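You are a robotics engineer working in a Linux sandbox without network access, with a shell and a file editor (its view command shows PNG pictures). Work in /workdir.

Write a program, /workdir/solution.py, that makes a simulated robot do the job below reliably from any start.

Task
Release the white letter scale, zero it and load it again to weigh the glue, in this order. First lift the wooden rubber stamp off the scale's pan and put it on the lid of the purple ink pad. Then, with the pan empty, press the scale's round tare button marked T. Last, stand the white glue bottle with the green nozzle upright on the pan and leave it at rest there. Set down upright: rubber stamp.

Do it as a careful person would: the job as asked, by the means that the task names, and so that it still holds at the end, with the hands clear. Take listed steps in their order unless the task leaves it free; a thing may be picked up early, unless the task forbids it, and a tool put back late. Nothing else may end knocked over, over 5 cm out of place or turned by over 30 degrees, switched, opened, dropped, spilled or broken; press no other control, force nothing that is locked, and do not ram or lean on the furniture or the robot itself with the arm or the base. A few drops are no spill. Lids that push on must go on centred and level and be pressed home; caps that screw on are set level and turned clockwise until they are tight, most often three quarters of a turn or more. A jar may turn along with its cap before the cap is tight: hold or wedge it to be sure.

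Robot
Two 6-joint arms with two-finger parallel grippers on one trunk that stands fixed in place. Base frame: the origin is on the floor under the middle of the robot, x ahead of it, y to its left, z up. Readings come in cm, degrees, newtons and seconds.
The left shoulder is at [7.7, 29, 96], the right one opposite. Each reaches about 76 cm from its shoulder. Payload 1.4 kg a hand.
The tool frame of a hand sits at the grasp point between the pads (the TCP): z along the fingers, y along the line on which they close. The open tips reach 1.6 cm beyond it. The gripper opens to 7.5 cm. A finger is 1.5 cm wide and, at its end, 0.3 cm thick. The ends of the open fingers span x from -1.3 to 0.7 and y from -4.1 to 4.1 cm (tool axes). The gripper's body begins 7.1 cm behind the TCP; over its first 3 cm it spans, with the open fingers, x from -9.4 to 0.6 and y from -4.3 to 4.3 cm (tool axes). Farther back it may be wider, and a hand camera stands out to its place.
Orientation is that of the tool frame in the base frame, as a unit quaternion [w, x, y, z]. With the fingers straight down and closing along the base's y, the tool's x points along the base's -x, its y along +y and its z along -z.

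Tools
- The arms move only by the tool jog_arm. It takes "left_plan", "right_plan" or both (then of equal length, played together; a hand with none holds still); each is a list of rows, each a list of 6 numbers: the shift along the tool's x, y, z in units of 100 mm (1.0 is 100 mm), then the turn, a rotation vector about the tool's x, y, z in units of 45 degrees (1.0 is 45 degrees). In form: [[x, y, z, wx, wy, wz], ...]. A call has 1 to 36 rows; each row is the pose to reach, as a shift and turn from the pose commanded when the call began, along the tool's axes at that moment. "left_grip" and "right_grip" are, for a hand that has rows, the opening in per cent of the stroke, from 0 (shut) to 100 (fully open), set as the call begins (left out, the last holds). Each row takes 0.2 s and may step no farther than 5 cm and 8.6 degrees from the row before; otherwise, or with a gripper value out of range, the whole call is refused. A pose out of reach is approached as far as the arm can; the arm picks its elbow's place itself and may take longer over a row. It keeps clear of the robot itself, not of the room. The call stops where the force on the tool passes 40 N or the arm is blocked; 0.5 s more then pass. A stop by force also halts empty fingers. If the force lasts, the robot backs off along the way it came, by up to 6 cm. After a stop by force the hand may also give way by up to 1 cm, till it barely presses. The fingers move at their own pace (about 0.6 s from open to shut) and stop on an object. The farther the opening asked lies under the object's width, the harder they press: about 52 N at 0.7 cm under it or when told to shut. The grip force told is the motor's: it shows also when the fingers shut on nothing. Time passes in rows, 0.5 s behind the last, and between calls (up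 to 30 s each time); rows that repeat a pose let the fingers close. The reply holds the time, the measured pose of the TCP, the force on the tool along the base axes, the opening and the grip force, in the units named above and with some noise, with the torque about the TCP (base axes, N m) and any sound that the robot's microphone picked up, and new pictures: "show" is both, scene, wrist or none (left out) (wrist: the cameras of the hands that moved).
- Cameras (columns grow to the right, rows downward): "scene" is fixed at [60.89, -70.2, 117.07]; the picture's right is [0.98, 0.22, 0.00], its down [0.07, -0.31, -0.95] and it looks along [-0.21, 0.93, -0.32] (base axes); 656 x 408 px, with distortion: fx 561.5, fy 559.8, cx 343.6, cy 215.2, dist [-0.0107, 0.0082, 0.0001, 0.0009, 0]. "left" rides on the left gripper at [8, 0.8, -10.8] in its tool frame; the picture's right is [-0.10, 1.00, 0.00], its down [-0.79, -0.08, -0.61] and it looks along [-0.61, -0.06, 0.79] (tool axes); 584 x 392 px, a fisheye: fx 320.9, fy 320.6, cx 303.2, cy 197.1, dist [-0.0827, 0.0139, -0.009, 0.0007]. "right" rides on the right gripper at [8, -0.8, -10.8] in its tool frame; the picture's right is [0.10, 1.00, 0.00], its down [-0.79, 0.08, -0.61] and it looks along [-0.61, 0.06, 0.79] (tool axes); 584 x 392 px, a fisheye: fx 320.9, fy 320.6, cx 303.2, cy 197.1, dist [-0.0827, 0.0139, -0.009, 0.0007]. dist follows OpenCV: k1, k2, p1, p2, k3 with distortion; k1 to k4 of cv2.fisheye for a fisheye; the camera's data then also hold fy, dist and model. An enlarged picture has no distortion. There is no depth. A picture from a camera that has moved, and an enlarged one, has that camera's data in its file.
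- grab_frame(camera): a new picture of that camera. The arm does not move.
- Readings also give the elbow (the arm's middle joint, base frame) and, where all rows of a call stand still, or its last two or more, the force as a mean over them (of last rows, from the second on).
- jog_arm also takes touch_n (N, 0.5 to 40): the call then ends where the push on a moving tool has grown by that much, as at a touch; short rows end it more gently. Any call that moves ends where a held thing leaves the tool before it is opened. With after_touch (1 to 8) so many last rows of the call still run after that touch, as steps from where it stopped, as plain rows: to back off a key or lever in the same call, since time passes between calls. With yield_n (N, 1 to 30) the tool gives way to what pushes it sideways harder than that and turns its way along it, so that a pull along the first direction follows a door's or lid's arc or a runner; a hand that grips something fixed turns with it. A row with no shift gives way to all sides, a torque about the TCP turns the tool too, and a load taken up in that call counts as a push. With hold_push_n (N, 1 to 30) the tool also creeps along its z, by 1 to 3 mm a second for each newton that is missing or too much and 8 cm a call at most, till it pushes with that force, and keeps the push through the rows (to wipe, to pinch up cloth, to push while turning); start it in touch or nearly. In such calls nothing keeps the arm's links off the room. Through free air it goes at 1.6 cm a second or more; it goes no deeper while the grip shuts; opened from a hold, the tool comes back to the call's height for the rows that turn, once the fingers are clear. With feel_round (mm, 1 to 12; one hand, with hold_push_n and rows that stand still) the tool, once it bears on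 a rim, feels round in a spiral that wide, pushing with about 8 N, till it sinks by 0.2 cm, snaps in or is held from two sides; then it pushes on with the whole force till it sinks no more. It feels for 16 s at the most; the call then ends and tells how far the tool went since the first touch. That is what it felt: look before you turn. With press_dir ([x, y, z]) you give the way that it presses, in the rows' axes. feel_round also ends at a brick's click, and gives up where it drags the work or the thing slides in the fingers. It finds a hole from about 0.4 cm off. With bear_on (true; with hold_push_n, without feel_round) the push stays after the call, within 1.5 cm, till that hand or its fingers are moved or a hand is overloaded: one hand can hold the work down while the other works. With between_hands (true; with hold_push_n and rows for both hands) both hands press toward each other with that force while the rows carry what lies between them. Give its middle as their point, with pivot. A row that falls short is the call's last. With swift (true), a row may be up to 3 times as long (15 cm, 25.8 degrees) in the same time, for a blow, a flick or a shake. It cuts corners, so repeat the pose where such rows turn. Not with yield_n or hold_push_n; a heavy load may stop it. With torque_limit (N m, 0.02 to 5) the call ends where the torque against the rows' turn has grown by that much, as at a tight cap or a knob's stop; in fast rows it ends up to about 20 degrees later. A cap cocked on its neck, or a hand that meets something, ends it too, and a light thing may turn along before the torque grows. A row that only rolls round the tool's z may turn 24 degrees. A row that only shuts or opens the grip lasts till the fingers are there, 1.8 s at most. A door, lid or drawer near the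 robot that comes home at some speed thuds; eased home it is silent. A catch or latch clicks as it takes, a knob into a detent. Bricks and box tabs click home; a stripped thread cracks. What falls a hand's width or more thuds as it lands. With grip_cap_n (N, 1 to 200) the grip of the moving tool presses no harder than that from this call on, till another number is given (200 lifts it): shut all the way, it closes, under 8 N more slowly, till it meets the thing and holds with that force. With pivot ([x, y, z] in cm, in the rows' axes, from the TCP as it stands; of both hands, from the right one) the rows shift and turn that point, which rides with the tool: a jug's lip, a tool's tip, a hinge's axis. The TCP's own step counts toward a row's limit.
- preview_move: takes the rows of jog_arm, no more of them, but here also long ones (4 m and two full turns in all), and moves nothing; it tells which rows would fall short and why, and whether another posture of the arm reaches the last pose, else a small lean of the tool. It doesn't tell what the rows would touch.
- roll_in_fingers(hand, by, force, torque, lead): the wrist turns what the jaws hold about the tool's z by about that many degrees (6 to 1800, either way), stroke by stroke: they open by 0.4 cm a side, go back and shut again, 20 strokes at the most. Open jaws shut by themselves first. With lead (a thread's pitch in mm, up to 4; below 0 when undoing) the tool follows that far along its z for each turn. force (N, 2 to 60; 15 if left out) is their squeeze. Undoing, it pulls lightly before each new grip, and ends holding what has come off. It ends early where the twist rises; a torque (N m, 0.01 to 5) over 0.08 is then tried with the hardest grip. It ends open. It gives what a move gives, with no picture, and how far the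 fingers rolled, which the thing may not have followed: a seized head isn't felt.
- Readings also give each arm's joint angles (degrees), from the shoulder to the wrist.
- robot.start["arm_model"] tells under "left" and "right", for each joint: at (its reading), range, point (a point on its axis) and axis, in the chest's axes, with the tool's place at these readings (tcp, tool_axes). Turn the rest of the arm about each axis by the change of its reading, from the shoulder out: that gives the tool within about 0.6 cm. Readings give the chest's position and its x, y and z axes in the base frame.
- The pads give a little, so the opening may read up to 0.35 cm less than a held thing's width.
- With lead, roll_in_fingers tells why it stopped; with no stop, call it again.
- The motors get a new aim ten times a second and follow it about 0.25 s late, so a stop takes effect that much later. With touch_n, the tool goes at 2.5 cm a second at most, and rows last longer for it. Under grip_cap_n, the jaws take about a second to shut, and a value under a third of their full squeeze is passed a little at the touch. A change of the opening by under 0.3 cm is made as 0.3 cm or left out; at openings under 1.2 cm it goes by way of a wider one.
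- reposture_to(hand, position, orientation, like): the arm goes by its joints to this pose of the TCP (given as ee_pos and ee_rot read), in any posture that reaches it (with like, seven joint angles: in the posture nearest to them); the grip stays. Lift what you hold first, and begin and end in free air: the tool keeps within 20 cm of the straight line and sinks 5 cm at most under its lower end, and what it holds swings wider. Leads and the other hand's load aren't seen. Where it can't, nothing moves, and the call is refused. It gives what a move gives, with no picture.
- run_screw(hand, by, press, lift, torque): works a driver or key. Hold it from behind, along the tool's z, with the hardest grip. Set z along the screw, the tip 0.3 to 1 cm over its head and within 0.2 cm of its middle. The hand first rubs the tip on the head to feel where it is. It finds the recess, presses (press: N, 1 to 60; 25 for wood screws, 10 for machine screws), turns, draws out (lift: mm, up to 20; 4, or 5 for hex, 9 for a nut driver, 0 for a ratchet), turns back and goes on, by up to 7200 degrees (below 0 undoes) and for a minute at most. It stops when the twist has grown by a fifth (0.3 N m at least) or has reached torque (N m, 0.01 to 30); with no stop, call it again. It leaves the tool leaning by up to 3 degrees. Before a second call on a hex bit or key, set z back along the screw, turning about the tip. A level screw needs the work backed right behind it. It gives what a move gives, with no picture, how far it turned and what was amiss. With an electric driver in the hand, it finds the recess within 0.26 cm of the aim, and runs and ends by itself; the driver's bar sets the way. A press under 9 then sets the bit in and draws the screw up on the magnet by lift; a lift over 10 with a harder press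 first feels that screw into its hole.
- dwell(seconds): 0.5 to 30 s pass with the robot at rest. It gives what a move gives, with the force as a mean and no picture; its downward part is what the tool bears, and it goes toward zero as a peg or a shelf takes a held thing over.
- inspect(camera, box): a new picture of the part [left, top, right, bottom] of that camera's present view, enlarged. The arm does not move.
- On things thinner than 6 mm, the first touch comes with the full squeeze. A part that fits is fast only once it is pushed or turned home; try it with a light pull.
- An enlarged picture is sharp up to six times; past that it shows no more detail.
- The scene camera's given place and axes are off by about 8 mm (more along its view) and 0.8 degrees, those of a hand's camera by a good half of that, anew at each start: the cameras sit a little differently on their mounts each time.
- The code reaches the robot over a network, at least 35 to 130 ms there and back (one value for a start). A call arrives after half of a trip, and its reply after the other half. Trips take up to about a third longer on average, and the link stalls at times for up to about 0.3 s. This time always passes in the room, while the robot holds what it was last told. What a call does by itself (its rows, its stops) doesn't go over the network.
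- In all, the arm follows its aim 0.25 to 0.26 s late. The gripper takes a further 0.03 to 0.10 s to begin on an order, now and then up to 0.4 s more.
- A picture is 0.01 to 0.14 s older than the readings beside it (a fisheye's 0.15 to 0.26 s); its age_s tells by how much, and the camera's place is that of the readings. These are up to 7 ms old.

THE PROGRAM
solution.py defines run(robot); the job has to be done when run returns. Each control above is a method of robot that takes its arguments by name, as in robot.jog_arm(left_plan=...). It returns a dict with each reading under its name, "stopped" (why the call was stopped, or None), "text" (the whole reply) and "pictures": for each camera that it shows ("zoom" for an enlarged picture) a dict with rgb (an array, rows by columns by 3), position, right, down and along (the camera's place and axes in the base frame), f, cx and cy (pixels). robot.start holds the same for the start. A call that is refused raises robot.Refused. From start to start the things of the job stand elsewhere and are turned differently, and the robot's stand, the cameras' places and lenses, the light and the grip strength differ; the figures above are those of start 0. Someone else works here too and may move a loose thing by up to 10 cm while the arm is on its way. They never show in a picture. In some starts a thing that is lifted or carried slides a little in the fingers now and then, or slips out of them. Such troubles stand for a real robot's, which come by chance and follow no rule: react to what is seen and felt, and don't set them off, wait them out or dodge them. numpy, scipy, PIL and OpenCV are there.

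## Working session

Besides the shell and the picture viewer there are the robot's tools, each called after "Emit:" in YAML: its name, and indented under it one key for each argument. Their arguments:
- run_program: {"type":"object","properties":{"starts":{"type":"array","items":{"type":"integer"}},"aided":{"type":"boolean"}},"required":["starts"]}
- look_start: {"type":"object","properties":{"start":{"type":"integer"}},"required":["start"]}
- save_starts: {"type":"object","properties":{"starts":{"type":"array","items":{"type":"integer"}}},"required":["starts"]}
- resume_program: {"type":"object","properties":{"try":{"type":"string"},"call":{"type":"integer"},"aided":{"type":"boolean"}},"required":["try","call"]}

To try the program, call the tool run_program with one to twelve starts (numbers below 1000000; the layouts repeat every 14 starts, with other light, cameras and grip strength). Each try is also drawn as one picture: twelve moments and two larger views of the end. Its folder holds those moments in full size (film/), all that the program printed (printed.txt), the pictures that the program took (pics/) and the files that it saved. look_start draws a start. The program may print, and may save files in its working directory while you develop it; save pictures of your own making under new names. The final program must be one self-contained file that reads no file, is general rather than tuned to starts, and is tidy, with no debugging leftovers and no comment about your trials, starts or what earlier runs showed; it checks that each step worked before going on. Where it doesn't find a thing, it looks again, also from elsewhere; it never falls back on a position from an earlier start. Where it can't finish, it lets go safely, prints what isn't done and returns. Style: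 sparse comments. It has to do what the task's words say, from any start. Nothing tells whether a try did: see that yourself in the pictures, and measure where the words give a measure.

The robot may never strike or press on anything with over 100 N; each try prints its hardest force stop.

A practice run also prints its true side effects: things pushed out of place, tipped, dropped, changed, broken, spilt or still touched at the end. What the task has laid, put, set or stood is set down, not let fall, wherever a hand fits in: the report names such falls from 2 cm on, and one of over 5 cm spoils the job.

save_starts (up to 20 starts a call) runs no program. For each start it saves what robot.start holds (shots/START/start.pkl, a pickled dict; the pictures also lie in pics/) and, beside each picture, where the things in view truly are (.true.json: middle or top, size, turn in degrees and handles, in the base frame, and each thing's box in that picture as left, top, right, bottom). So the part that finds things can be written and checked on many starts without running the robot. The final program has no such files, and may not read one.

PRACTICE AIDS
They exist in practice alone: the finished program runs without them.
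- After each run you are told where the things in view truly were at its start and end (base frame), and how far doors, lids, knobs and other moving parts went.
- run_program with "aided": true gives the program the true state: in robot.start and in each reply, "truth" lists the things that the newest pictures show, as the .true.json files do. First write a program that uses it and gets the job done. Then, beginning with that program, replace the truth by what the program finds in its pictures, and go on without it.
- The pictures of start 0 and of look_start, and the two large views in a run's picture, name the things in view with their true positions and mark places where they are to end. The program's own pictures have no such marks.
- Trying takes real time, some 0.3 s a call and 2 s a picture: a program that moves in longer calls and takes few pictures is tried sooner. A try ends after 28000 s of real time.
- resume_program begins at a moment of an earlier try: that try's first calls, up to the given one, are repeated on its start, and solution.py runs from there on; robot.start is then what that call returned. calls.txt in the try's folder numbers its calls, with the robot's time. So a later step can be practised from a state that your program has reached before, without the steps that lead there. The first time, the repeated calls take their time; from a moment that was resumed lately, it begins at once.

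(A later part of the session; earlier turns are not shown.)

```bash
cd /workdir/dev; cat parts/22_fit.py parts/24_find.py
```

```text
def gripper_solids(width):
    """Convex pieces of the hand in tool axes: two fingers, body, motor, camera."""
    def box(x, y, z):
        return grid(np.array(x, float), np.array(y, float), np.array(z, float))

    def finger(s):
        y = s * width / 2
        return np.vstack([box([-.4, .5], [y, y + s * .3], [1.6]), box([-1.3, .7], [y, y + s * .5], [.3]),
                          box([-8.6, 1.0], [y, y + s * 2.4], [-6.2]), box([-8.6, .8], [y, y + s * 2.0], [-7.1])])

    return [finger(1), finger(-1), box([-9.4, .6], [-4.5, 4.5], [-6.8, -10.1]),
            box([-7.5, -1.3], [-3.1, 3.1], [-10.1, -26]), box([7.3, 10.7], [-1.9, 1.9], [-10.4, -13.8])]


def sharpened(mask, tint):
    """mask with its rim redrawn from tint, which blurs evenly on any ground."""
    small, medium, large = (np.ones((k, k), np.uint8) for k in (3, 5, 7))
    high, low = cv2.dilate(tint, large), cv2.erode(tint, large)
    return np.maximum(cv2.erode(mask, small), cv2.dilate(mask, medium) * (tint - low) / (high - low + .005))


def colour_map(view, name):
    if name not in view.maps:
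        rgb = view.rgb.astype(np.float32) / view.white.astype(np.float32)
        r, g, b = np.moveaxis(cv2.GaussianBlur(rgb, (3, 3), .6), -1, 0)
        mean = (r + g + b) / 3
        if name in ('light', 'pale'):
            m = np.minimum(rgb.min(-1), 1.2)
        elif name == 'dim':
            m = 1 - colour_map(view, 'light')
        elif name == 'purple':
            m = ramp((b - g) / (b + g + .08), .005, .05) * ramp((r - g) / (r + g + .08), -.16, -.06)
        elif name == 'green':
            m = sharpened(ramp((g - r) / (g + r + .08), .02, .14), g - r)
        elif name == 'red':
            m = ramp((r - g) / (r + g + .08), .17, .27)
        else:
            m = (ramp((g - b) / (g + b + .05) + .11 * np.minimum(mean, .9), .125, .185) * ramp(mean, .1, .17)
                 * ramp((r - g) / (r + g + .05), -.04, .02) * (1 - colour_map(view, 'red')))
            m = sharpened(m, g - b)
        view.maps[name] = m.astype(np.float32)
    return view.maps[name]


def hidden(view):
    """Where the picture shows the camera's own hand or lies outside the lens's circle."""
    if 'hidden' not in view.maps:
        mask = np.zeros(view.rgb.shape[:2], bool)
        if view.arm:
            p, R = view.hand()
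            mask = view.cover([p + P @ R.T for P in gripper_solids(view.width)[:3]], 5 if view.arm.calibrated else 12)
            black = (view.rgb.max(-1) < 6).astype(np.uint8)
            rows, cols = np.indices(mask.shape)
            rim = np.hypot(cols - view.picture['cx'], rows - view.picture['cy']) > .8 * view.picture['f']
            if view.picture.get('model') == 'fisheye':
                mask |= rim & (cv2.dilate(black, np.ones((11, 11), np.uint8)) > 0)
        view.maps['hidden'] = mask
    return view.maps['hidden']


def blocked(view, thing, others):
    """1 where thing's outline can't be trusted: behind the hand or against another thing."""
    def hides(other):
        if thing.name in ('scale', 'pad'):
            return other.name in ('stamp', 'bottle')
        return other.name in ('stamp', 'bottle') and flat(other.p - view.c) < flat(thing.p - view.c)

    solids = [o.points() for o in others if o.name != thing.name and hides(o)]
    if thing.name == 'bottle' and 0 < thing.local(view.c)[2] < CAP_Z + 2:
        solids.append(thing.at(CAP))
    return (hidden(view) | view.cover(solids, 3)).astype(np.float32)


STEP = {'light': .15, 'dim': .08, 'pale': .15, 'wood': .3, 'purple': .3, 'green': .3}


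def step_down(name, inside, outside):
    """The sign of the step across an outline: the bottle may be lighter or darker than what is behind it."""
    return np.where(outside > np.median(inside, axis=-1, keepdims=True), -1, 1) if name == 'pale' else 1


def find_edges(view, name, uv, normals, reach):
    """Offset along each normal to the best step down of the colour map, and whether there is one."""
    t = np.arange(-reach - 2, reach + 2.01, .5)
    profile = view.sample(colour_map(view, name), uv[:, None] + t[:, None] * normals[:, None], np.nan)
    sign = step_down(name, *np.nan_to_num(profile[:, [0, -1]].T, nan=.5))
    drop = np.nan_to_num((profile[:, :-6] - profile[:, 6:]).T * sign).T
    a, b, c, t = drop[:, :-2], drop[:, 1:-1], drop[:, 2:], t[4:-4]
    worth = np.where((b >= a) & (b >= c), np.minimum(b, 2.5 * STEP[name]) + .1 * b, 0)
    k = np.argmax(worth * (1 - .5 * (t / (reach + 1)) ** 2), 1)
    a, b, c, worth = (m[np.arange(len(k)), k] for m in (a, b, c, worth))
    return t[k] + .25 * np.clip((a - c) / (a - 2 * b + c - 1e-9), -1, 1), worth > STEP[name]


FIXED = np.zeros(6)
ON_TOP = np.array([0, 0, 20 * DEG, 3, 3, .03])
UNMOVED = np.array([0, 0, 10 * DEG, .7, .7, .03])
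HELD = np.array([3 * DEG, 3 * DEG, 5 * DEG, .15, .15, 1])


def fit(view, things, others=(), reaches=(12, 8, 5, 3, 3), prior=None):
    """Fit the camera and things [(thing, spread of turn and shift)] to the picture's edges, in place.

    Each thing gets seen (visible share of its outline), agree (share of that on an edge) and parts
    (share of each part's whole outline on an edge).
    """
    mean, cov = prior or (view.error, view.cov)
    starts = [thing.copy() for thing, _ in things]
    info = np.zeros((6 + 6 * len(things),) * 2)
    info[:6, :6] = np.linalg.inv(cov)
    info[6:, 6:] = np.diag(1 / np.maximum(np.concatenate([s for _, s in things]), 1e-4) ** 2)
    x = np.r_[view.error - mean, np.zeros(6 * len(things))]
    free = np.flatnonzero(np.r_[np.ones(6), np.concatenate([s for _, s in things])])
    info = info[np.ix_(free, free)]
    everything = [t for t, _ in things] + [o for o in others if all(o.name != t.name for t, _ in things)]

    def moved(x, i):
        d, start = x[6 + 6 * i:12 + 6 * i], starts[i]
        R, pivot = rotm(d[:3]) @ start.R, GRIP.get(start.name, 0 * UP)
        return Thing(start.name, start.at(pivot) + d[3:] - R @ pivot, R)

    def misfit(x):
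        camera = view.placed(mean + x[:6])
        return np.concatenate([((view.pixels(moved(x, i).at(P), camera) - uv) * normals).sum(1)
                               for i, (P, uv, normals, _, _) in enumerate(marks)])

    for reach in reaches:
        marks = []
        for thing, _ in things:
            mask, rows, visible = blocked(view, thing, everything), [], []
            for P, name, n in SHAPES[thing.name]:
                X, uv, normals = view.outline(thing.at(P), n)
                shown = view.sample(mask, uv + 3 * normals, 1.0) + view.sample(mask, uv - 3 * normals, 1.0) == 0
                offset, ok = find_edges(view, name, uv, normals, reach)
                visible.append((shown & ok).sum() if name == 'pale' else shown.sum())
                rows.append(np.c_[thing.local(X), uv + offset[:, None] * normals, normals][shown & ok])
            ends, rows = np.cumsum([len(r) for r in rows]), np.vstack(rows)
            marks.append((rows[:, :3], rows[:, 3:5], rows[:, 5:], np.array(visible), ends))
        for _ in range(3):
            r = misfit(x)
            J = np.column_stack([(misfit(x + 1e-4 * np.eye(len(x))[k]) - r) / 1e-4 for k in free])
            w = 1 / (1 + (r / max(1.2, reach / 3)) ** 2) ** 2 / max(1.5, reach) ** 2
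            total = J.T @ (w[:, None] * J) + info
            x[free] -= np.linalg.solve(total, J.T @ (w * r) + info @ x[free])
        view.correct(mean + x[:6])
        for i, (thing, _) in enumerate(things):
            thing.p, thing.R = moved(x, i).p, moved(x, i).R
    view.cov = np.linalg.inv(total)[:6, :6]
    misses = np.split(np.abs(misfit(x)), np.cumsum([len(m[0]) for m in marks]))
    for (thing, _), miss, (P, _, _, visible, ends) in zip(things, misses, marks):
        hits = miss < np.clip(.13 * view.picture['f'] / np.linalg.norm(thing.at(P) - view.c, axis=1), 1.3, 3)
        counts = np.array([n for _, _, n in SHAPES[thing.name]])
        thing.agree, thing.seen = hits.sum() / max(visible.sum(), 1), visible.sum() / counts.sum()
        thing.parts = np.array([h.sum() for h in np.split(hits, ends[:-1])]) / counts
    view.surprise = np.sqrt(x[:6] @ info[:6, :6] @ x[:6])


def take_white(view, scale, others=()):
    """Take the scale's top as the picture's white."""
    uv = view.pixels(scale.at(grid(np.arange(-7, 7.1, 1), np.arange(-6, 9.1, 1), [PAN_Z])))
    uv = uv[view.sample(blocked(view, scale, others), uv, 1.0) == 0]
    if len(uv) < 20:
        return False
    colours = view.sample(view.rgb, uv).astype(float)
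    order = np.argsort(colours.sum(1))
    view.white = np.maximum(np.median(colours[order[len(order) // 3:]], axis=0), 20)
    view.maps = {k: m for k, m in view.maps.items() if k == 'hidden'}
    return True


ZONE = (np.arange(26, 86, .6), np.arange(-45, 48, .6))
TOPS = np.arange(68, 90, 1.0)
# Boxes to keep off: half length and width, bottom, top, margin.
BULK = {'scale': [([8.5, 11], 0, PAN_Z, .5)], 'pad': [([5.5, 3.8], 0, LID_Z, .5)], 'stamp': [([2.6, 1.2], 0, 2.8, .7)],
        'bottle': [([3.85, 2.2], 0, 14, 1.2), ([1.4, 1.4], 14, 19.6, 1.2)]}


def peaks(rows, count, apart):
    """The best of rows (score, x, y, ...), no two nearer than apart."""
    out = []
    for row in sorted(rows, key=lambda r: -r[0]):
        if len(out) < count and all(np.hypot(row[1] - o[1], row[2] - o[2]) > apart for o in out):
            out.append(row)
    return out


def guess_scales(view, tops):
    """Bright rectangles of the scale's shape in a view from above, the likeliest first."""
    z, cell, n = np.median(tops), .5, 240
    middle = np.array([ZONE[0].mean(), ZONE[1].mean(), z])
    steps = (np.arange(n) - (n - 1) / 2) * cell
    uv = view.pixels(middle + np.dstack(np.meshgrid(steps, steps, [0])).reshape(n, n, 3))
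    top = np.log(view.sample(colour_map(view, 'light'), uv) + .04)
    top[view.sample(hidden(view).astype(np.float32), uv, 1.0) > 0] = np.nan
    rows = []
    for yaw in np.arange(0, 180, 3.0):
        M = cv2.getRotationMatrix2D(((n - 1) / 2,) * 2, yaw, 1)
        image = cv2.warpAffine(top, M, (n, n), borderValue=np.nan)
        sides = []
        for axis, kernel in ((1, (1, 36)), (0, (26, 1))):
            rise = np.roll(image, -1, axis) - np.roll(image, 1, axis)
            sides.append([cv2.blur(np.nan_to_num(ramp(s * rise, .15, .9), nan=.25), kernel) for s in (1, -1)])
        for height in tops:
            k = (view.c[2] - z) / max(view.c[2] - height, 1)
            if not .6 < k < 1.6:
                continue
            a, b = round(8.5 * k / cell), round(11 * k / cell)
            score = (np.roll(sides[0][0], a, 1) + np.roll(sides[0][1], -a, 1)
                     + np.roll(sides[1][0], b, 0) + np.roll(sides[1][1], -b, 0))
            i, j = np.unravel_index(np.argmax(score), score.shape)
            p = middle + turn(yaw * DEG) @ [steps[j], steps[i], 0]
            rows.append((score[i, j], *p[:2], yaw * DEG, view.c + (p - view.c) / k))
    return [Thing('scale', p - PAN_Z * UP, turn(yaw + flip))
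            for score, _, _, yaw, p in peaks(rows, 4, 1.5) if score > 1.5 for flip in (0, np.pi)]


def guess_errors(view, scale, others):
    """Camera errors, drawn from what is likely, that put the scale's rim on edges."""
    draws = np.random.default_rng(0).standard_normal((4000, 6)) * 1.3
    errors = view.error + draws @ np.linalg.cholesky(view.cov + 1e-9 * np.eye(6)).T
    rim = scale.local(view.outline(scale.at(SHAPES['scale'][0][0]), 50)[0])
    X = scale.at(np.array([rim * [.88, .9, 1], rim * [1.12, 1.1, 1]])) - view.pivot
    turns = Rotation.from_rotvec(errors[:, :3]).as_matrix()
    uv = view.pixels((X[:, None] - errors[:, None, 3:]) @ turns + view.pivot, view.stated)
    light = np.log(view.sample(colour_map(view, 'light'), uv) + .04)
    unseen = view.sample(blocked(view, scale, others), uv, 1.0).max(0) > 0
    score = np.where(unseen, .5, ramp(light[0] - light[1], .15, .9)).mean(1) - .002 * (draws ** 2).sum(1)
    return errors[np.argsort(-score)[:3]]


def guess(view, name, spots, others):
    """Poses in which name's outline best parts its colours from the surroundings, the likeliest first."""
    keys = {'stamp': [('wood', [[0, 0, 1.5]], .5)],
            'pad': [('purple', lathe((6.2, LID_Z), (8.4, LID_Z))[::2], .2)],
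            'bottle': [('green', [[0, 0, 17.0], [0, 0, 18.0]], .45), ('light', [[0, 0, 15], [0, 0, 13]], .22)]}
    for colour, offsets, least in keys[name]:
        values = view.sample(colour_map(view, colour), view.pixels(spots[:, None] + np.array(offsets)))
        spots = spots[values.mean(1) > least]
    mask = blocked(view, Thing(name, view.c, np.eye(3)), others)
    tiles, rows = (spots[:, :2] // 8) @ [1, 100], []
    for tile in np.unique(tiles):
        group = spots[tiles == tile]
        centre = group.mean(0)
        for yaw in np.arange(0, 180, 20 if name == 'bottle' else 10) * DEG:
            thing = Thing(name, centre, turn(yaw))
            score = 0
            for P, colour, n in SHAPES[name]:
                X, _, normals = view.outline(thing.at(P), n // 2)
                uv = view.pixels(X + (group - centre)[:, None])
                d = np.maximum(1.5, .4 * view.picture['f'] / np.linalg.norm(X - view.c, axis=1))[:, None] * normals
                inside, outside = (view.sample(colour_map(view, colour), uv + s * d) for s in (-1, 1))
                drop = np.clip((inside - outside) * step_down(colour, inside, outside) / (2.5 * STEP[colour]), -.3, 1)
                score = score + np.where(view.sample(mask, uv, 1.0) > 0, .2, drop).mean(1)
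            k = np.argmax(score)
            rows.append((score[k] / len(SHAPES[name]), *group[k], thing.R))
    return [Thing(name, row[1:4], row[4]) for row in peaks(rows, 3, 2) if row[0] > .25]


def rubber_turn(view, stamp):
    """The turn about the stamp's length that brings its red rubber to where the picture shows it."""
    red, scores = colour_map(view, 'red'), []
    turns = [rotm([k * np.pi / 2, 0, 0]) for k in range(4)]
    for T in turns:
        trial = Thing('stamp', stamp.at(WOOD - T @ WOOD), stamp.R @ T)
        region = view.cover([trial.at(RUBBER)], 1) & ~hidden(view)
        if trial.local(view.c)[2] > .4:
            region &= ~view.cover([trial.points()])
        scores.append((red[region] - .25).sum() * (np.linalg.norm(trial.p - view.c) / view.picture['f']) ** 2)
    note('rubber', np.array(scores))  #D
    return turns[np.argmax([max(scores[0], 0) + .08, *scores[1:]])]


def filling(view, thing):
    """Share of the thing's first part that has its colour, where it is in sight."""
    P, colour, _ = SHAPES[thing.name][0]
    inside = view.cover([thing.at(P)]) & (blocked(view, thing, ()) == 0)
    return colour_map(view, colour)[inside].mean() if inside.any() else 0.0


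class World:
    """What is known of the four things, in a frame tied to the scale."""
    ENOUGH = {'scale': (.68, .14, .4), 'stamp': (.62, .5, .6), 'pad': (.62, .3, .3), 'bottle': (.62, .32, .55)}

    def __init__(self):
        self.things, self.white, self.table = {}, {}, None

    def __getitem__(self, name):
        return self.things[name]

    def support(self, spots, but=None):
        z = np.full(len(spots), self.table)
        for name, half, height in (('pad', [5.5, 3.6], LID_Z), ('scale', [8.5, 11], PAN_Z)):
            if name in self.things and name != but:
                z[(np.abs(self[name].local(spots)[:, :2]) < half).all(1)] = self.table + height
        return z

    def spots(self, view, name):
        """Places where name could stand; none for the stamp where the scale or the pad would hide its foot."""
        spots = grid(*ZONE, [0.0])
        spots[:, 2] = self.support(spots, but=name)
        if name == 'stamp':
            sight = view.c - spots
            for rise in (.8, 1.5):
                over = spots + sight * (rise / np.maximum(sight[:, 2:], 1))
                keep = self.support(over) < over[:, 2]
                spots, sight = spots[keep], sight[keep]
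        return spots

    def fits(self, view, thing, share=1.0):
        agree, seen, filled = np.array(self.ENOUGH[thing.name]) * share
        return thing.agree > agree and thing.seen > seen and filling(view, thing) > filled

    def attempt(self, view, things, **options):
        """Fit copies of view and things; returns the view, then the things."""
        view, things = copy.copy(view), [(thing.copy(), spread) for thing, spread in things]
        fit(view, things, self.things.values(), **options)
        return (view, *[thing for thing, _ in things])

    def find_scale(self, view):
        """Search the whole picture for the scale; returns the fitted view and scale, or None."""
        known = self.things.get('scale')
        found = []
        for scale in guess_scales(view, [self.table + PAN_Z] if known else TOPS):
            trial = copy.copy(view)
            if (not known or scale.R[:, 0] @ known.R[:, 0] > 0) and take_white(trial, scale):
                spread = ON_TOP if known else ON_TOP + [0, 0, 0, 0, 0, 5]
                for reaches in ((16, 12, 8, 5, 3, 2), (8, 5, 3, 3, 2)):
                    result = self.attempt(trial, [(scale, spread)], reaches=reaches)
                    if self.fits(*result) and result[1].seen > .5 and (known or result[1].parts[1:].sum() > .7):
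                        found.append(result)
        return max(found, key=lambda r: r[1].agree * r[1].seen, default=None)

    def register(self, view, camera):
        """The view with its camera placed by the scale; view.placed_well tells whether that worked."""
        view.white, view.placed_well = self.white.get(camera, view.white), False
        known, found = self.things.get('scale'), []
        if known:
            take_white(view, known, self.things.values())
            for error in [view.error, *guess_errors(view, known, self.things.values())]:
                trial = copy.copy(view)
                trial.correct(error)
                found.append(self.attempt(trial, [(known, FIXED)], prior=(view.error, view.cov)))
            in_sight = found[0][1].seen > .4
            found = [r for r in found if self.fits(*r, 1.15 if r[1].seen < .3 else 1) and r[0].surprise < 5]
        if not known or in_sight and not any(scale.agree > .82 for _, scale in found):
            found.append(self.find_scale(view))
        best = max(filter(None, found), default=None,
                   key=lambda r: r[1].agree ** 2 * r[1].seen ** .5 - .004 * r[0].surprise ** 2)
        if not best:
            view.white, view.maps = self.white.get(camera, view.white), {}
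            return view
        if not known or flat(best[1].p - known.p) > 1e-3:
            self.things['scale'] = best[1]
            self.table = self.table if known else best[1].p[2]
            best[1].p[2] = self.table
            best = self.attempt(best[0], [(best[1], FIXED)], reaches=(3, 2), prior=(view.error, view.cov))
        view = best[0]
        take_white(view, self['scale'], self.things.values())
        self.white[camera], view.placed_well = view.white, True
        return view

    def find(self, view, name):
        """Follow name from where it was, else search for it; returns the view fitted along with it, or None."""
        known, results = self.things.get(name), []
        if known:
            results.append(self.attempt(view, [(known, UNMOVED)]))
        if not any(self.fits(*r) and r[1].agree > .8 for r in results):
            results += [self.attempt(view, [(thing, ON_TOP)], reaches=(8, 5, 3, 3))
                        for thing in guess(view, name, self.spots(view, name), self.things.values())]

        def doubt(thing):
            if known:
                return np.interp(flat(thing.p - known.p), [1, 4, 13, 18], [.75, 1, 1.1, 1.35])
            return 1.4 if name == 'stamp' and flat(thing.p - self['scale'].p) > 15 else 1.0

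        results = [r for r in results if self.fits(*r, doubt(r[1])) and r[0].surprise < 4]
        if not results:
            return None
        view, thing = max(results, key=lambda r: r[1].agree * (r[1].seen / doubt(r[1])) ** .5)
        if name == 'stamp' and view.arm:
            T = rubber_turn(view, thing)
            if T[2, 2] < 1:
                turned = Thing(name, thing.at(WOOD - T @ WOOD), thing.R @ T)
                turned.p[2] += thing.bulk()[:, 2].min() - turned.bulk()[:, 2].min()
                view, thing = self.attempt(view, [(turned, ON_TOP)])
        if known and known.upright and thing.upright and flat(thing.p - known.p) < 3:
            distrust = 1 - ramp(thing.agree, .45, .75) if view.arm else 1
            thing.p = thing.p + distrust * (known.p - thing.p)
            thing.R = turn(distrust * wrap(known.yaw - thing.yaw, np.pi)) @ thing.R
        self.things[name] = thing
        return view

    def follow(self, view, thing):
        """A held thing fitted anew, also where it has slid down; None if the view doesn't show it."""
        if thing.name == 'bottle':  # between the fingers the nozzle is in deep shade
            view.maps['green'] = np.maximum(colour_map(view, 'green'), ramp(colour_map(view, 'dim'), .7, .9))
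        results, camera = [], (view.error, 1e-8 * np.eye(6))
        for slide in (0, -.4, *np.arange(.4, 3, .4)):
            start = Thing(thing.name, thing.p - slide * UP, thing.R)
            fitted, seen = self.attempt(view, [(start, HELD)], reaches=(9, 6, 4, 3), prior=camera)
            if self.fits(fitted, seen, .5) and seen.agree > .7:
                results.append(seen)
                if seen.agree > .93:
                    break
        return max(results, key=lambda t: t.parts[0] - .06 * abs(t.p[2] - thing.p[2]), default=None)

    def gap(self, points, but=()):
        """How much room points have to spare from the table and the things."""
        room = points[:, 2].min() - self.table - .5
        for name, thing in self.things.items():
            for half, lo, hi, margin in BULK[name] * (name not in but):
                local = thing.local(points)
                d = np.c_[np.abs(local[:, :2]) - half, np.abs(local[:, 2] - (lo + hi) / 2) - (hi - lo) / 2]
                room = min(room, (np.linalg.norm(np.maximum(d, 0), axis=1) + np.minimum(d.max(1), 0)).min() - margin)
        return room
```

```bash
cd /workdir/dev; cat parts/30_arm.py parts/35_plan.py
```

```text
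class Kinematics:
    USED = [0, 1, 3, 4, 5, 6]

    def __init__(self, start, hand):
        model = start['arm_model'][hand]
        axes, origin = np.array(start['chest axes']).T, np.array(start['chest position'])
        self.q0 = np.radians(model['at'])[self.USED]
        self.limits = np.radians(model['range'])[self.USED]
        self.points = np.array(model['point'])[self.USED] @ axes.T + origin
        self.axes = np.array([unit(axes @ model['axis'][i]) for i in self.USED])
        self.p0 = axes @ model['tcp'] + origin
        self.R0 = proper(axes @ np.array(model['tool_axes']).T)

    def forward(self, q):
        """Tool place, tool axes and the Jacobian (turn, then shift)."""
        R, t, points, axes = np.eye(3), np.zeros(3), [], []
        for point, axis, a in zip(self.points, self.axes, q - self.q0):
            points.append(R @ point + t)
            axes.append(R @ axis)
            R = R @ rotm(axis * a)
            t = points[-1] - R @ point
        p, axes = R @ self.p0 + t, np.array(axes)
        return p, R @ self.R0, np.vstack([axes.T, np.cross(axes, p - np.array(points)).T])

    def inverse(self, p, R, q=None):
        q = self.q0 if q is None else q
        weight = np.array([20, 20, 20, 1, 1, 1])
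        for _ in range(30):
            p1, R1, J = self.forward(q)
            e, J = weight * np.r_[rotv(R @ R1.T), p - p1], weight[:, None] * J
            if np.linalg.norm(e) < .05:
                return q
            d = J.T @ np.linalg.solve(J @ J.T + np.eye(6), e)
            q = np.clip(q + d * min(1, .5 / np.abs(d).max()), *self.limits.T)
        return None

    def margin(self, q):
        """Angle left to the nearest joint limit or to a stretched elbow."""
        if q is None:
            return -1.0
        return min((q - self.limits[:, 0]).min(), (self.limits[:, 1] - q).min(), q[2] - 22 * DEG)


APEX = np.array([.65, 0, 1.7])


def find_apex(view, wedge):
    """Pixel and contrast of the dark fingertip that is expected as wedge (apex, a point on each edge)."""
    light = colour_map(view, 'light')
    light = np.minimum(light / max(np.percentile(light, 90), .1), .7)
    uv = view.pixels(wedge)
    size = int(.55 * view.picture['f'] / np.linalg.norm(wedge[0] - view.c))
    v, u = np.indices((2 * size + 1,) * 2) - size
    angle = np.abs(wrap(np.arctan2(v, u) - heading(unit(uv[1] - uv[0]) + unit(uv[2] - uv[0]))))
    r = np.hypot(u, v) / size
    inside, outside = (angle < 20 * DEG) & (r < 1), (angle > 40 * DEG) & (r > .2) & (r < .7)
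    score = cv2.filter2D(light, -1, outside / outside.sum() - inside / inside.sum())
    v, u = np.indices(score.shape)
    score[np.hypot(u - uv[0, 0], v - uv[0, 1]) > 2.2 * size] = 0
    i, j = np.unravel_index(np.argmax(score), score.shape)
    return j, i, score[i, j]


class Arm:
    """Moves in true poses: a Kalman filter on joint offsets and a shift corrects the readings."""

    def __init__(self, robot, hand):
        self.robot, self.hand, self.kin = robot, hand, Kinematics(robot.start, hand)
        self.state = np.zeros(9)
        self.cov = np.diag(np.r_[np.array([1, 1.2, 1.5, 2.5, 2.5, 3]) * DEG, 1.8, 1.8, 1.5] ** 2)
        self.q = self.kin.q0
        self.read(robot.start)
        self.aim = self.read_p, self.read_R
        c, R = camera_pose(robot.start['pictures'][hand])
        self.mount_p, self.mount_R = self.read_R.T @ (c - self.read_p), self.read_R.T @ R
        self.mount_shift = np.zeros(3)
        self.calibrated = self.surveyed = self.parked = False
        self.held = None

    def read(self, reply):
        self.reply = reply
        w, x, y, z = reply[self.hand + '_ee_rot']
        self.read_p = np.array(reply[self.hand + '_ee_pos'], float)
        self.read_R = Rotation.from_quat([x, y, z, w]).as_matrix()
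        self.width = reply[self.hand + '_grip_width']
        self.force = np.array(reply[self.hand + '_ft_force'], float)
        self.squeeze = reply[self.hand + '_finger_force']
        q = np.radians(reply[self.hand + '_joint angles'])[Kinematics.USED]
        self.loosen(np.abs(q - self.q).max())
        self.q = q
        return reply

    def loosen(self, amount):
        self.cov = self.cov + np.diag(np.r_[np.array([.8, .4, .4, .8, .8, .8]) * DEG, .4, .4, .3] ** 2) * amount

    def model(self, q):
        return np.hstack([self.kin.forward(q)[2], np.eye(6)[:, 3:]])

    def pose(self):
        e = self.model(self.q) @ self.state
        return self.read_p + e[3:], rotm(e[:3]) @ self.read_R

    def reading_for(self, p, R):
        """The reading at which the hand truly has this pose, and the joint angles there."""
        q, found = self.q, None
        for _ in range(2):
            e = self.model(q) @ self.state
            goal = p - e[3:], rotm(-e[:3]) @ R
            found = self.kin.inverse(*goal, q)
            q = q if found is None else found
        return goal, found

    def margin(self, p, R):
        return self.kin.margin(self.reading_for(p, R)[1])

    def view(self, picture):
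        c, R = camera_pose(picture)
        axes = R @ self.mount_R.T
        H = self.model(self.q)
        view = View(picture, c + axes @ self.mount_shift, R, c - axes @ self.mount_p,
                    H @ self.state, H @ self.cov @ H.T)
        view.arm, view.tool_axes, view.width = self, axes, self.width
        return view

    def look(self):
        """A picture taken at rest, since pictures trail the readings."""
        self.loosen(.1)
        time.sleep(.25)
        for _ in range(3):
            view = self.view(self.robot.grab_frame(camera=self.hand)['pictures'][self.hand])
            if np.linalg.norm(view.pivot - self.read_p) < .25:
                break
            self.read(self.robot.dwell(seconds=.5))
        return view

    def zoom(self, view, X, half):
        """An enlarged picture round the point X, which view shows."""
        size = np.array(view.rgb.shape[1::-1])
        corner = np.clip(view.pixels(X) - half, 0, size - 2 * half).astype(int)
        box = [*corner.tolist(), *(corner + 2 * half).tolist()]
        return self.view(self.robot.inspect(camera=self.hand, box=box)['pictures']['zoom'])

    def calibrate(self, view):
        """Find how the camera sits on its mount from the two fingertips."""
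        p, R = view.hand()
        view = self.zoom(view, p + R @ APEX, int(13 * self.width + 35))
        p, R = view.hand()
        tips = APEX + np.outer([-1, 1], [0, self.width / 2 + .15, 0])
        found = [find_apex(view, p + (tip + [[0, 0, 0], [-.8, 0, -.8], [0, np.sign(tip[1]) * .3, -1.1]]) @ R.T)
                 for tip in tips]
        across = [np.eye(3) - np.outer(d, d) for d in view.rays(np.array(found)[:, :2]) @ R]
        c = np.linalg.solve(sum(across), sum(A @ tip for A, tip in zip(across, tips)))
        miss, shift = np.linalg.norm(across[0] @ (c - tips[0])), c - self.mount_p
        note('tips', self.hand, shift, miss, np.array(found)[:, 2])  #D
        if min(f[2] for f in found) > .3 and miss < .06 and np.linalg.norm(shift) < 2.4:
            self.state[6:] -= R @ shift
            self.mount_shift, self.calibrated = shift, True

    def learn(self, view):
        H = self.model(self.q)
        before = H @ self.cov @ H.T
        gain = self.cov @ H.T @ np.linalg.inv(before)
        self.state = self.state + gain @ (view.error - H @ self.state)
        self.cov = self.cov - gain @ (before - view.cov) @ gain.T

    def command(self, aims, step=3.0, hold=0, **options):
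        """Run through aims (in readings) in even rows; returns why it stopped, if it did."""
        poses, (p, R) = [], self.aim
        self.parked = False
        for p1, R1 in aims:
            w = rotv(R1 @ R.T)
            n = int(max(1, np.ceil(np.linalg.norm(p1 - p) / step),
                        np.ceil(np.linalg.norm(w) / (min(7, 3 * step) * DEG))))
            poses += [(p + (p1 - p) * k / n, rotm(w * k / n) @ R) for k in range(1, n + 1)]
            p, R = p1, R1
        poses += poses[-1:] * hold
        for k in range(0, len(poses), 36):
            p, R = self.aim
            rows = [np.r_[R.T @ (p1 - p) / 10, rotv(R.T @ R1) / (45 * DEG)].tolist() for p1, R1 in poses[k:k + 36]]
            stopped = self.read(self.robot.jog_arm(**{self.hand + '_plan': rows}, **options))['stopped']
            self.aim = poses[k:k + 36][-1]
            if stopped:
                note('STOP', self.hand, stopped, self.force)  #D
                self.aim = self.read_p, self.read_R
                return stopped
        return None

    def move(self, *poses, **options):
        return self.command([self.reading_for(*pose)[0] for pose in poses], **options)

    def nudge(self, p, R, gain=1.0, **options):
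        """Shift the aim by what is missing to this pose, which carries the friction's lag along."""
        p1, R1 = self.reading_for(p, R)[0]
        shift, w = gain * (p1 - self.read_p), gain * rotv(R1 @ self.read_R.T)
        return self.command([(self.aim[0] + shift, rotm(w) @ self.aim[1])], **options)

    def settle(self, p, R, within=.15, tries=5):
        """Creep to this pose; returns the distance that is left."""
        for _ in range(tries):
            p1, R1 = self.pose()
            if np.linalg.norm(p - p1) < within and np.linalg.norm(rotv(R @ R1.T)) < 8 * within * DEG:
                break
            if self.nudge(p, R, gain=.8, step=1.0):
                raise Trouble('the hand has met something')
        return np.linalg.norm(p - self.pose()[0])

    def lag(self):
        """How far the aim lies above the hand."""
        return self.aim[0][2] - self.read_p[2]

    def sink(self, depth, pose=None, **options):
        """Lower the aim by depth while steering toward the vertical through pose; returns how far the hand sank."""
        p, R = self.pose()
        goal = between((p, R), pose, .5) if pose else (p, R)
        self.nudge(np.r_[goal[0][:2], p[2] - depth], goal[1], step=.5, **options)
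        return p[2] - self.pose()[0][2]

    def grip(self, width, hold=3, **options):
        options[self.hand + '_grip'] = float(np.clip(width / 7.5 * 100, 0, 100))
        return self.command([self.aim], hold=hold, **options)



@functools.lru_cache(None)
def hand_points(width):
    out = []
    for P in gripper_solids(width):
        out += [(P[:, None] * (1 - t) + P * t).reshape(-1, 3) for t in (0, .17, .33, .5)]
    out = np.vstack(out)
    return out[np.unique((out / 1.2).round(), axis=0, return_index=True)[1]]


def radial(arm, p):
    return heading(p - arm.kin.points[0])


def in_hand(thing, pose):
    return Thing(thing.name, (thing.p - pose[0]) @ pose[1], pose[1].T @ thing.R)


def in_room(held, pose):
    return Thing(held.name, pose[0] + pose[1] @ held.p, pose[1] @ held.R)


def room(world, pose, width, held=None, but=()):
    points = pose[0] + hand_points(round(width * 2) / 2) @ pose[1].T
    if not held:
        return world.gap(points, but)
    return min(world.gap(points, (*but, held.name)), world.gap(in_room(held, pose).bulk(), (*but, held.name)))


def setting(held, R, spot):
    """The hand's pose, turned by R, that rests the held thing on spot."""
    P = held.bulk() @ R.T
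    return spot - np.r_[(P.min(0) + P.max(0))[:2] / 2, P[:, 2].min()], R


class Grasp:
    """A way to take the stamp or the bottle, which follows the thing when it is seen anew."""

    def __init__(self, arm, thing, azimuth, tilt, width, cost):
        self.arm, self.thing, self.azimuth, self.tilt = arm, thing.copy(), azimuth, tilt
        self.width, self.cost = width, cost

    def resembles(self, other):
        return (self.arm is other.arm and self.thing.name == other.thing.name and flat(self.thing.p - other.thing.p) < 2
                and abs(wrap(self.azimuth - other.azimuth)) < 14 * DEG and abs(self.tilt - other.tilt) < 9 * DEG)

    def pose(self, thing):
        if thing.name == 'bottle':
            return thing.at(CAP_Z * UP), tool(self.azimuth, self.tilt)
        R = tool(self.azimuth + wrap(thing.yaw - self.thing.yaw, np.pi), self.tilt)
        return thing.at(WOOD) + .1 * UP - R @ [-.2, 0, .8], R


def grasps(arm, thing):
    out = radial(arm, thing.p)
    if thing.name == 'bottle':
        for off in (0, -15, 15, -30, 30):
            for tilt in (72, 80, 88, 62):
                yield Grasp(arm, thing, out + off * DEG, tilt * DEG, 2.85, abs(off) / 60 + abs(tilt - 74) / 30)
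        return
    for quarter in range(4):
        for skew in (0, -10, 10):
            azimuth = thing.yaw + (90 * quarter + skew) * DEG
            off = wrap(azimuth - out) / DEG
            if abs(off) < 65:
                for tilt in (38, 30, 22, 45, 50, 55):
                    cost = abs(skew) / 20 + abs(tilt - 38) / 60 + (off / 95) ** 2 + .15 * (quarter % 2)
                    yield Grasp(arm, thing, azimuth, tilt * DEG, (2.4, 5.2)[quarter % 2], cost)


def ease(arm, world, pose, width, held=None, but=()):
    """From 0 to 2 where the hand has reach and room for this pose and for backing off from it, else below 0."""
    spare = min(room(world, pose, width, None, but), 1)
    if held:
        spare = min(spare, world.gap(in_room(held, pose).bulk() + UP, but))
    if spare < -.3:
        return -9
    margin = arm.margin(*pose)
    if margin > 0:
        margin = min(margin, arm.margin(*backed(pose, 6)) + 4 * DEG)
    return min(margin / (14 * DEG), 1.2) + min(spare, .3) * 2 if margin > 0 else -9


def best_setting(arm, world, held, R, spot):
    """Ease and hand axes (R turned about the vertical) of the easiest way to set the held thing on spot."""
    options = []
    for angle in wrap(radial(arm, spot) + np.pi / 2 - heading(R[:, 1])) + np.array([0, -15, 15, -30, 30]) * DEG:
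        pose = setting(held, turn(angle) @ R, spot)
        options.append((ease(arm, world, pose, 7.5, held, [held.name]) - .2 * abs(angle), pose[1]))
    return max(options, key=lambda o: o[0])


def best_grasp(arms, world, name, spot, failed):
    thing, options = world[name], []
    for arm in arms:
        for grasp in grasps(arm, thing):
            grasp.cost += .3 * sum(grasp.resembles(other) for other in failed)
            options.append((ease(arm, world, grasp.pose(thing), 7.5, but=[name]) - grasp.cost, grasp))
    best = -2, None
    for score, grasp in sorted(options, key=lambda o: -o[0]):
        if score <= best[0]:
            break
        pose = grasp.pose(thing)
        score = min(score, best_setting(grasp.arm, world, in_hand(thing, pose), pose[1], spot)[0] - grasp.cost)
        best = max(best, (score, grasp), key=lambda o: o[0])
    note('plan', name, best[0], *([best[1].arm.hand, best[1].width, wrap(best[1].azimuth - radial(best[1].arm, thing.p)) / DEG, best[1].tilt / DEG] if best[1] else []))  #D
    return best[1]


def route(arm, world, goal):
    """Poses that lead to goal with room to spare, as straight as can be."""
    start = arm.pose()
    middle = between(start, goal, .5)
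    if arm.held:
        shifts = [d * level(heading(goal[0] - start[0]) + np.pi / 2) for d in (3, -3, 6, -6, 10, -10, 14, -14)]
    else:
        shifts = [up * UP - back * level(radial(arm, middle[0])) for back, up in ((0, 5), (6, 5), (12, 8), (18, 12))]
    routes = [[goal]]
    for shift in shifts:
        routes += [[(middle[0] + shift, middle[1]), goal],
                   [(start[0] + shift, start[1]), (goal[0] + shift, goal[1]), goal]]
    enough = min(.7, *[room(world, pose, arm.width, arm.held) - .1 for pose in (start, goal)])
    rated = []
    for poses in routes:
        samples = [between(a, b, t) for a, b in zip([start] + poses, poses) for t in np.arange(.1, 1, .1)]
        spare = min(room(world, pose, arm.width, arm.held) for pose in samples)
        spare -= 2 * any(arm.margin(*pose) < 0 for pose in poses[:-1])
        if spare >= enough:
            return poses
        rated.append((spare, poses))
    note('tight route', max(r[0] for r in rated))  #D
    return max(rated, key=lambda r: r[0])[1]
```

```bash
cd /workdir/dev; cat parts/40_job.py; cat hook.py
```

```text
STRIDE = {'stamp': 4.5, 'bottle': 2.5}
PLACE = {'stamp': ('pad', LID_Z * UP, [5.7, 3.8]), 'bottle': ('scale', PAN, [7.3, 7])}


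class Job:
    def __init__(self, robot):
        self.robot, self.world = robot, World()
        self.arms = [Arm(robot, hand) for hand in ('left', 'right')]
        self.scene = self.view = None
        self.seen, self.failed, self.setbacks = [], [], 0

    def spot(self, view, names):
        self.seen = []
        for name in names if 'scale' in self.world.things else ():
            fitted = self.world.find(view, name)
            if fitted:
                view = fitted
                self.seen.append(name)
        report(self, view, names)  #D
        return view

    def watch(self, *names):
        """Look through the scene camera; tells whether it shows all of names."""
        error, cov = self.scene or (np.zeros(6), np.diag([.6 * DEG] * 3 + [2 if self.world.things else .6] * 3) ** 2)
        view = scene_view(self.robot.grab_frame(camera='scene')['pictures']['scene'], error, cov)
        view = self.world.register(view, 'scene')
        if view.placed_well:
            self.scene = view.error, view.cov + np.diag([1e-6] * 3 + [.01] * 3)
        self.spot(view, names)
        return len(self.seen) == len(names)

    def look(self, arm, *names):
        """Look through a hand's camera, which also tells where that hand truly is."""
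        view = arm.look()
        if arm.surveyed and not arm.calibrated and not arm.held and arm.width > 3:
            arm.calibrate(view)
            view = arm.view(view.picture)
        self.view = self.spot(self.world.register(view, arm.hand), names)
        arm.learn(self.view)
        return len(self.seen) == len(names)

    def travel(self, arm, pose):
        if arm.move(*route(arm, self.world, pose)):
            raise Trouble('the hand was stopped on its way')

    def park(self, arm):
        if not arm.parked:
            side = 1 if arm.hand == 'left' else -1
            home = np.array([27, side * 32, 101.0]), tool(0, 0)
            if 'scale' in self.world.things:
                self.travel(arm, home)
            else:
                arm.move(home)
            arm.parked = True

    def overlook(self, arm, point, distance=15):
        for tilt in (15, 22, 29, 36, 43):
            R = tool(radial(arm, point), tilt * DEG)
            pose = point - distance * R @ unit(APEX - arm.mount_p) - R @ APEX, R
            if arm.margin(*pose) > 8 * DEG:
                break
        return pose

    def use(self, arm):
        """Clear the other arm away and, the first time, find this one's errors over the scale."""
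        self.park(self.arms[arm is self.arms[0]])
        if arm.surveyed:
            return
        arm.grip(4.5, hold=0)
        for offset in ([0, 0, 0], [0, 0, 0], [-2, -2.5, 0], [2, -2.5, 0], [0, 2.5, 0]):
            self.travel(arm, self.overlook(arm, self.world['scale'].at(PAN_Z * UP + offset)))
            self.look(arm)
            arm.surveyed |= self.view.placed_well
            if arm.calibrated:
                break
        if not arm.surveyed:
            raise Trouble(f'the {arm.hand} camera does not show the scale')

    def survey(self):
        """Find the scale, and the other things if they show."""
        self.watch('bottle', 'pad', 'stamp')
        if not self.world.things:
            for arm in self.arms:
                self.park(arm)
            self.watch('bottle', 'pad', 'stamp')
        for y in (0, -10, 10):
            for arm in reversed(self.arms):
                if not self.world.things:
                    arm.move(self.overlook(arm, np.array([48, y, 77]), distance=22))
                    self.look(arm)
                    self.park(arm)
        if not self.world.things:
            raise Trouble('the scale is not to be seen')

    def locate(self, name):
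        """Find name, looking from more places as long as it doesn't show."""
        active = [arm for arm in self.arms if arm.surveyed and not arm.parked]
        if any(self.look(arm, name) for arm in active):
            return
        if self.setbacks not in (3, 5):  # the scene camera may be what misleads
            if self.watch(name):
                return
            for arm in self.arms:
                self.park(arm)
            if self.watch(name):
                return
        places = [self.world[name].p] if name in self.world.things else []
        places += [np.array([x, y, self.world.table]) for x, y in ((52, 14), (58, 0), (52, -14), (42, 24))]
        for place in places:
            for arm in sorted(self.arms, key=lambda a: flat(place - a.kin.points[0])):
                pose = self.outlook(arm, place, name == 'bottle')
                if pose:
                    self.use(arm)
                    self.travel(arm, pose)
                    if self.look(arm, name):
                        return
        raise Trouble(f'the {name} is not to be seen')

    def outlook(self, arm, place, tall):
        for tilt in (45, 55, 35) if tall else (25, 35, 45):
            R = tool(radial(arm, place), tilt * DEG)
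            pose = backed((place + 10 * UP * tall, R), 16)
            if arm.margin(*pose) > 0 and room(self.world, pose, 7.5) > 1:
                return pose
        return None

    def close_in(self, arm, name, stages):
        """Go through stages (functions of the thing that give a pose), and check at each that it stays put."""
        for k, stage in enumerate(stages):
            before = self.world[name].copy()
            if k == 0:
                self.travel(arm, stage(before))
            elif arm.nudge(*stage(before), step=1.5) or arm.settle(*stage(before), within=.35, tries=3) > 1.2:
                raise Trouble(f'the hand did not get to the {name}')
            if not self.look(arm, *{name} - {'scale'}):
                raise Trouble(f'the {name} is not where it was')
            if flat(self.world[name].p - before.p) > (1.3 if k else 3):
                raise Trouble(f'the {name} has moved')

    def take(self, grasp):
        arm, name = grasp.arm, grasp.thing.name
        self.use(arm)
        arm.grip(7.5, hold=0)
        if name == 'stamp':
            stages = [lambda t, d=d: backed(grasp.pose(t), d) for d in (11, 5, 1)]
        else:
            stages = [lambda t: (t.at(18 * UP) - 20 * level(grasp.azimuth), tool(grasp.azimuth, 38 * DEG)),
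                      lambda t: backed(grasp.pose(t), 8), lambda t: backed(grasp.pose(t), 1)]
        self.close_in(arm, name, stages)
        if arm.settle(*grasp.pose(self.world[name])) > .6:
            raise Trouble(f'the hand did not get round the {name}')
        arm.grip(0, hold=4)
        note('closed', arm.width, arm.pose()[0] - grasp.pose(self.world[name])[0], 'lag', arm.lag(), arm.force)  #D
        if abs(arm.width + .1 - grasp.width) > .5:
            raise Trouble(f'the fingers missed the {name}')
        arm.held = in_hand(self.world[name], arm.pose())
        arm.held.p[1] -= arm.held.at(GRIP[name])[1]
        arm.held_width = arm.width

    def footing(self, thing):
        """Lowest and highest level under the thing."""
        levels = self.world.support(thing.bulk())
        return levels.min(), levels.max()

    def check_held(self, arm, *names):
        """See that the thing is still in the fingers, and how it sits there now."""
        name = arm.held.name
        if arm.squeeze < 5:
            arm.command([arm.aim], hold=3)
        thing = self.world.things[name] = in_room(arm.held, arm.pose())
        if arm.width < 1 or abs(arm.width - arm.held_width) > .45 and np.ptp(self.footing(thing)) == 0:
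            raise Trouble(f'the {name} has slipped')
        self.look(arm, *names)
        seen = self.world.follow(self.view, in_room(arm.held, self.view.hand()))
        if seen:
            held = in_hand(seen, self.view.hand())
            note('held', (held.p - arm.held.p) @ arm.pose()[1].T, rotv(held.R @ arm.held.R.T) / DEG, seen.agree, seen.seen)  #D
            shift = (held.at(GRIP[name]) - arm.held.at(GRIP[name]))
            if np.linalg.norm(shift) > .3:
                arm.held.p += shift
        else:  #D
            note('held unseen')  #D

    def carry(self, arm, spot_now, names):
        """Lift the held thing and take it in short strides to just over spot_now(); returns the pose to rest it."""
        name, R, planned = arm.held.name, arm.pose()[1], None
        for _ in range(45):
            spot, here = spot_now(), arm.pose()
            if planned is None or flat(spot - planned) > 2:
                planned, (score, R_end) = spot, best_setting(arm, self.world, arm.held, R, spot)
                if score < -2:
                    raise Trouble(f'the place for the {name} is out of reach')
            goal = setting(arm.held, R_end, np.r_[spot[:2], self.world.table + PAN_Z + 1.3])
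            way, p = goal[0] - here[0], here[0]
            note('carry', way, 'lag', arm.lag(), arm.force, arm.width, truth(name, in_room(arm.held, here), self.world))  #D
            if way[2] < .5 and flat(way) < .7:
                self.watch(*names)
                if flat(spot_now() - spot) < 1.5:
                    return setting(arm.held, R_end, spot)
            elif way[2] < .5:
                via = route(arm, self.world, goal)[0]
                p, R = between((p, R), via, min(1, STRIDE[name] / max(flat(via[0] - p), .1)))
            if arm.nudge(np.r_[p[:2], here[0][2] + .9 * way[2]], R, step=1.2) and arm.width > 1:
                raise Trouble(f'the {name} has caught on something')
            self.check_held(arm, *names)
        raise Trouble(f'the {name} cannot be brought there')

    def set_down(self, arm, pose):
        """Lower the held thing till its support stops the hand, and let go."""
        for _ in range(16):
            sunk = arm.sink(1.0 if arm.lag() > 0 else .6, pose)
            above = arm.pose()[0][2] - pose[0][2]
            note('down', arm.pose()[0] - pose[0], 'lag', arm.lag(), arm.force, truth(arm.held.name, in_room(arm.held, arm.pose()), self.world, self, arm))  #D
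            if arm.width < 1 or sunk < .2 and arm.lag() < -1.2 - np.clip(above, 0, 1.2):
                break
        arm.sink(min(0, arm.lag() + .6))
        self.let_go(arm)

    def let_go(self, arm):
        thing, arm.held = in_room(arm.held, arm.pose()), None
        foot = np.r_[thing.p[:2], self.world.support(thing.p[None])]
        self.world.things[thing.name] = Thing(thing.name, foot, turn(thing.yaw))
        arm.grip(7.5)

    def back_off(self, arm):
        p, R = arm.pose()
        arm.nudge(*raised(backed((p, R), 10), .7), step=1.5)

    def recover(self):
        """Put down what is held and get the hands clear of the things."""
        for arm in self.arms:
            if arm.held and arm.width > 1:
                thing = in_room(arm.held, arm.pose())
                self.set_down(arm, setting(arm.held, arm.pose()[1], np.r_[thing.p[:2], self.footing(thing)[1]]))
            elif arm.held:
                self.let_go(arm)
            if not arm.parked and 'scale' in self.world.things and room(self.world, arm.pose(), 7.5) < 2.5:
                arm.grip(7.5)
                self.back_off(arm)

    def placed(self, name):
        """Whether the thing rests on the lid or the pan, whichever is its place."""
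        base, middle, half = PLACE[name]
        local = self.world[base].local(self.world[name].bulk()) - middle
        return (np.abs(local[:, :2]) < half).all() and local[:, 2].min() > -.8

    def move(self, name, spot_now, names=()):
        """Put the thing on spot_now(); tells whether there was a way to."""
        grasp = best_grasp(self.arms, self.world, name, spot_now(), self.failed)
        if grasp:
            self.failed.append(grasp)
            self.take(grasp)
            self.failed.pop()
            self.set_down(grasp.arm, self.carry(grasp.arm, spot_now, names))
            self.back_off(grasp.arm)
            self.look(grasp.arm, *names, name)
            if name not in self.seen:
                self.locate(name)
        return bool(grasp)

    def clear_pan(self):
        if not self.world.things:
            self.survey()
        for name in ('pad', 'bottle', 'stamp'):
            if name not in self.world.things or name == 'stamp':
                self.locate(name)
        if self.placed('stamp'):
            return
        if not self.move('stamp', lambda: self.world['pad'].at(LID_Z * UP), ['pad']):
            for offset in ([0, 0, 0], [-4, 3, 0], [-4, -3, 0]):
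                spot = self.world['scale'].at(PAN + offset)
                if flat(spot - self.world['stamp'].p) > 2 and self.move('stamp', lambda: spot):
                    break
        if not self.placed('stamp'):
            raise Trouble('the stamp is not on the lid yet')

    def tare(self):
        def over(height):
            return lambda scale: (scale.at(BUTTON) + height * UP - R @ [.3, 0, 1.6], R)

        options = []
        for arm in self.arms:
            for tilt in (15, 22, 30):
                R = tool(radial(arm, self.world['scale'].at(BUTTON)), tilt * DEG)
                options.append((ease(arm, self.world, over(1)(self.world['scale']), 0) - tilt / 50, arm, R))
        _, arm, R = max(options, key=lambda o: o[0])
        self.use(arm)
        arm.grip(0, hold=0)
        self.close_in(arm, 'scale', [lambda scale: backed(over(1)(scale), 8), over(4), over(1.2)])
        if not self.view.placed_well or arm.settle(*over(1)(self.world['scale'])) > .5:
            raise Trouble('the hand did not get over the button')
        pose, clicked = over(0)(self.world['scale']), False
        while not clicked and arm.lag() > -7 and arm.force[2] < 32 and arm.pose()[0][2] > pose[0][2] - 1.2:
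            arm.sink(.5 if arm.lag() > -1.5 else 1, pose)
            clicked = 'click' in str(arm.reply.get('heard'))
            note('press', arm.pose()[0] - pose[0], 'lag', arm.lag(), arm.force, clicked)  #D
        for _ in range(2 * clicked):
            arm.sink(.7, pose, hold=1)
        arm.move(raised(pose, 3), backed(raised(pose, 3), 6), step=2)
        if not clicked:
            raise Trouble('the button did not click')

    def weigh(self):
        self.locate('bottle')
        if not self.placed('bottle'):
            self.move('bottle', lambda: self.world['scale'].at(PAN))
            self.finish()
        if not self.placed('bottle'):
            raise Trouble('the bottle is not on the pan')

    def review(self):
        self.watch('bottle', 'pad', 'stamp')
        if not self.placed('stamp'):
            self.clear_pan()
        if not self.placed('bottle'):
            self.weigh()
        if not self.world['stamp'].upright:
            raise Trouble('the stamp has toppled')

    def persist(self, step, tries=8):
        for self.setbacks in range(tries):
            try:
                if self.setbacks:
                    self.recover()
                step()
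                return True
            except (Trouble, self.robot.Refused, np.linalg.LinAlgError) as trouble:
                print(f'Setback: {trouble}.')
                note('TROUBLE', trouble)  #D
        return False

    def finish(self):
        self.recover()
        for arm in self.arms:
            self.park(arm)


def run(robot):
    job = Job(robot)
    steps = {'put the stamp on the ink pad': job.clear_pan, 'press the tare button': job.tare,
             'stand the glue on the pan': job.weigh, 'leave both upright in their places': job.review}
    for name in list(steps):
        if not job.persist(steps[name]):
            break
        del steps[name]
    job.persist(job.finish, tries=3)
    print('Not done: ' + '; '.join(steps) + '.' if steps else 'Done.')


import pickle, time, traceback
np.set_printoptions(precision=2, suppress=True, linewidth=200)
CLOCK = [0, 0]
import io
NOTES = io.StringIO()


def note(*a):
    print(f'[{CLOCK[1]}|{CLOCK[0]:.0f}]', *[f'{x:.2f}' if isinstance(x, (float, np.floating)) else x for x in a], file=NOTES)


def report(job, view, names):
    W = job.world
    note('look', view.arm.hand if view.arm else 'scene', f'ok{int(getattr(view, "placed_well", 0))}',
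         *[f'{n}={W[n].p.round(1)} y{W[n].yaw / DEG:.0f} a{W[n].agree:.2f} s{W[n].seen:.2f}' + ('' if W[n].upright else ' LYING') if n in job.seen else n + '=NONE' for n in names],
         *([f'e{np.linalg.norm(view.error[:3]) / DEG:.1f}'] if view.arm else []))


TRUTH = {}
SNAPS = {}


def truth(name, thing, W, job=None, arm=None):
    if job and TRUTH: job.robot.grab_frame(camera=arm.hand)
    t = TRUTH.get({'stamp': 'rubber stamp', 'bottle': 'glue bottle'}[name])
    return f'z {thing.p[2] - W.table:.2f} true {t["foot_top_z"][0] - 76:.2f}' if t else ''


def _snap(job, arm, names):
    tup = lambda t: t and (t.name, t.p.copy(), t.R.copy())
    SNAPS[CLOCK[1] + 1] = copy.deepcopy(dict(
        names=names, hand=arm and arm.hand, scene=job.scene, white=job.world.white, table=job.world.table,
        things=[tup(t) for t in job.world.things.values()], held=arm and tup(arm.held),
        arm=arm and {k: getattr(arm, k) for k in 'state cov q width mount_shift calibrated surveyed read_p read_R'.split()}))


_look, _watch = Job.look, Job.watch
Job.look = lambda job, arm, *names, **k: (_snap(job, arm, names), _look(job, arm, *names, **k))[1]
Job.watch = lambda job, *names, **k: (_snap(job, None, names), _watch(job, *names, **k))[1]


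class Proxy:
    def __init__(s, robot):
        s.robot, s.start, s.Refused, s.log = robot, robot.start, robot.Refused, []

    def __getattr__(s, name):
        def call(**k):
            r = getattr(s.robot, name)(**k)
            CLOCK[0] = r.get('clock', CLOCK[0]); CLOCK[1] += 1
            for t in r.get('truth') or []: TRUTH[t['name']] = t
            s.log.append((name, k, r))
            if r.get('heard'): note('HEARD', r['heard'])
            return r
        return call


_run = run


def run(robot):
    p = Proxy(robot)
    try:
        _run(p)
    except Exception:
        print(traceback.format_exc()[-700:])
    open('notes.txt', 'w').write(NOTES.getvalue())
    pickle.dump(dict(start=p.start, log=p.log, snaps=SNAPS), open('log.pkl', 'wb'))
```

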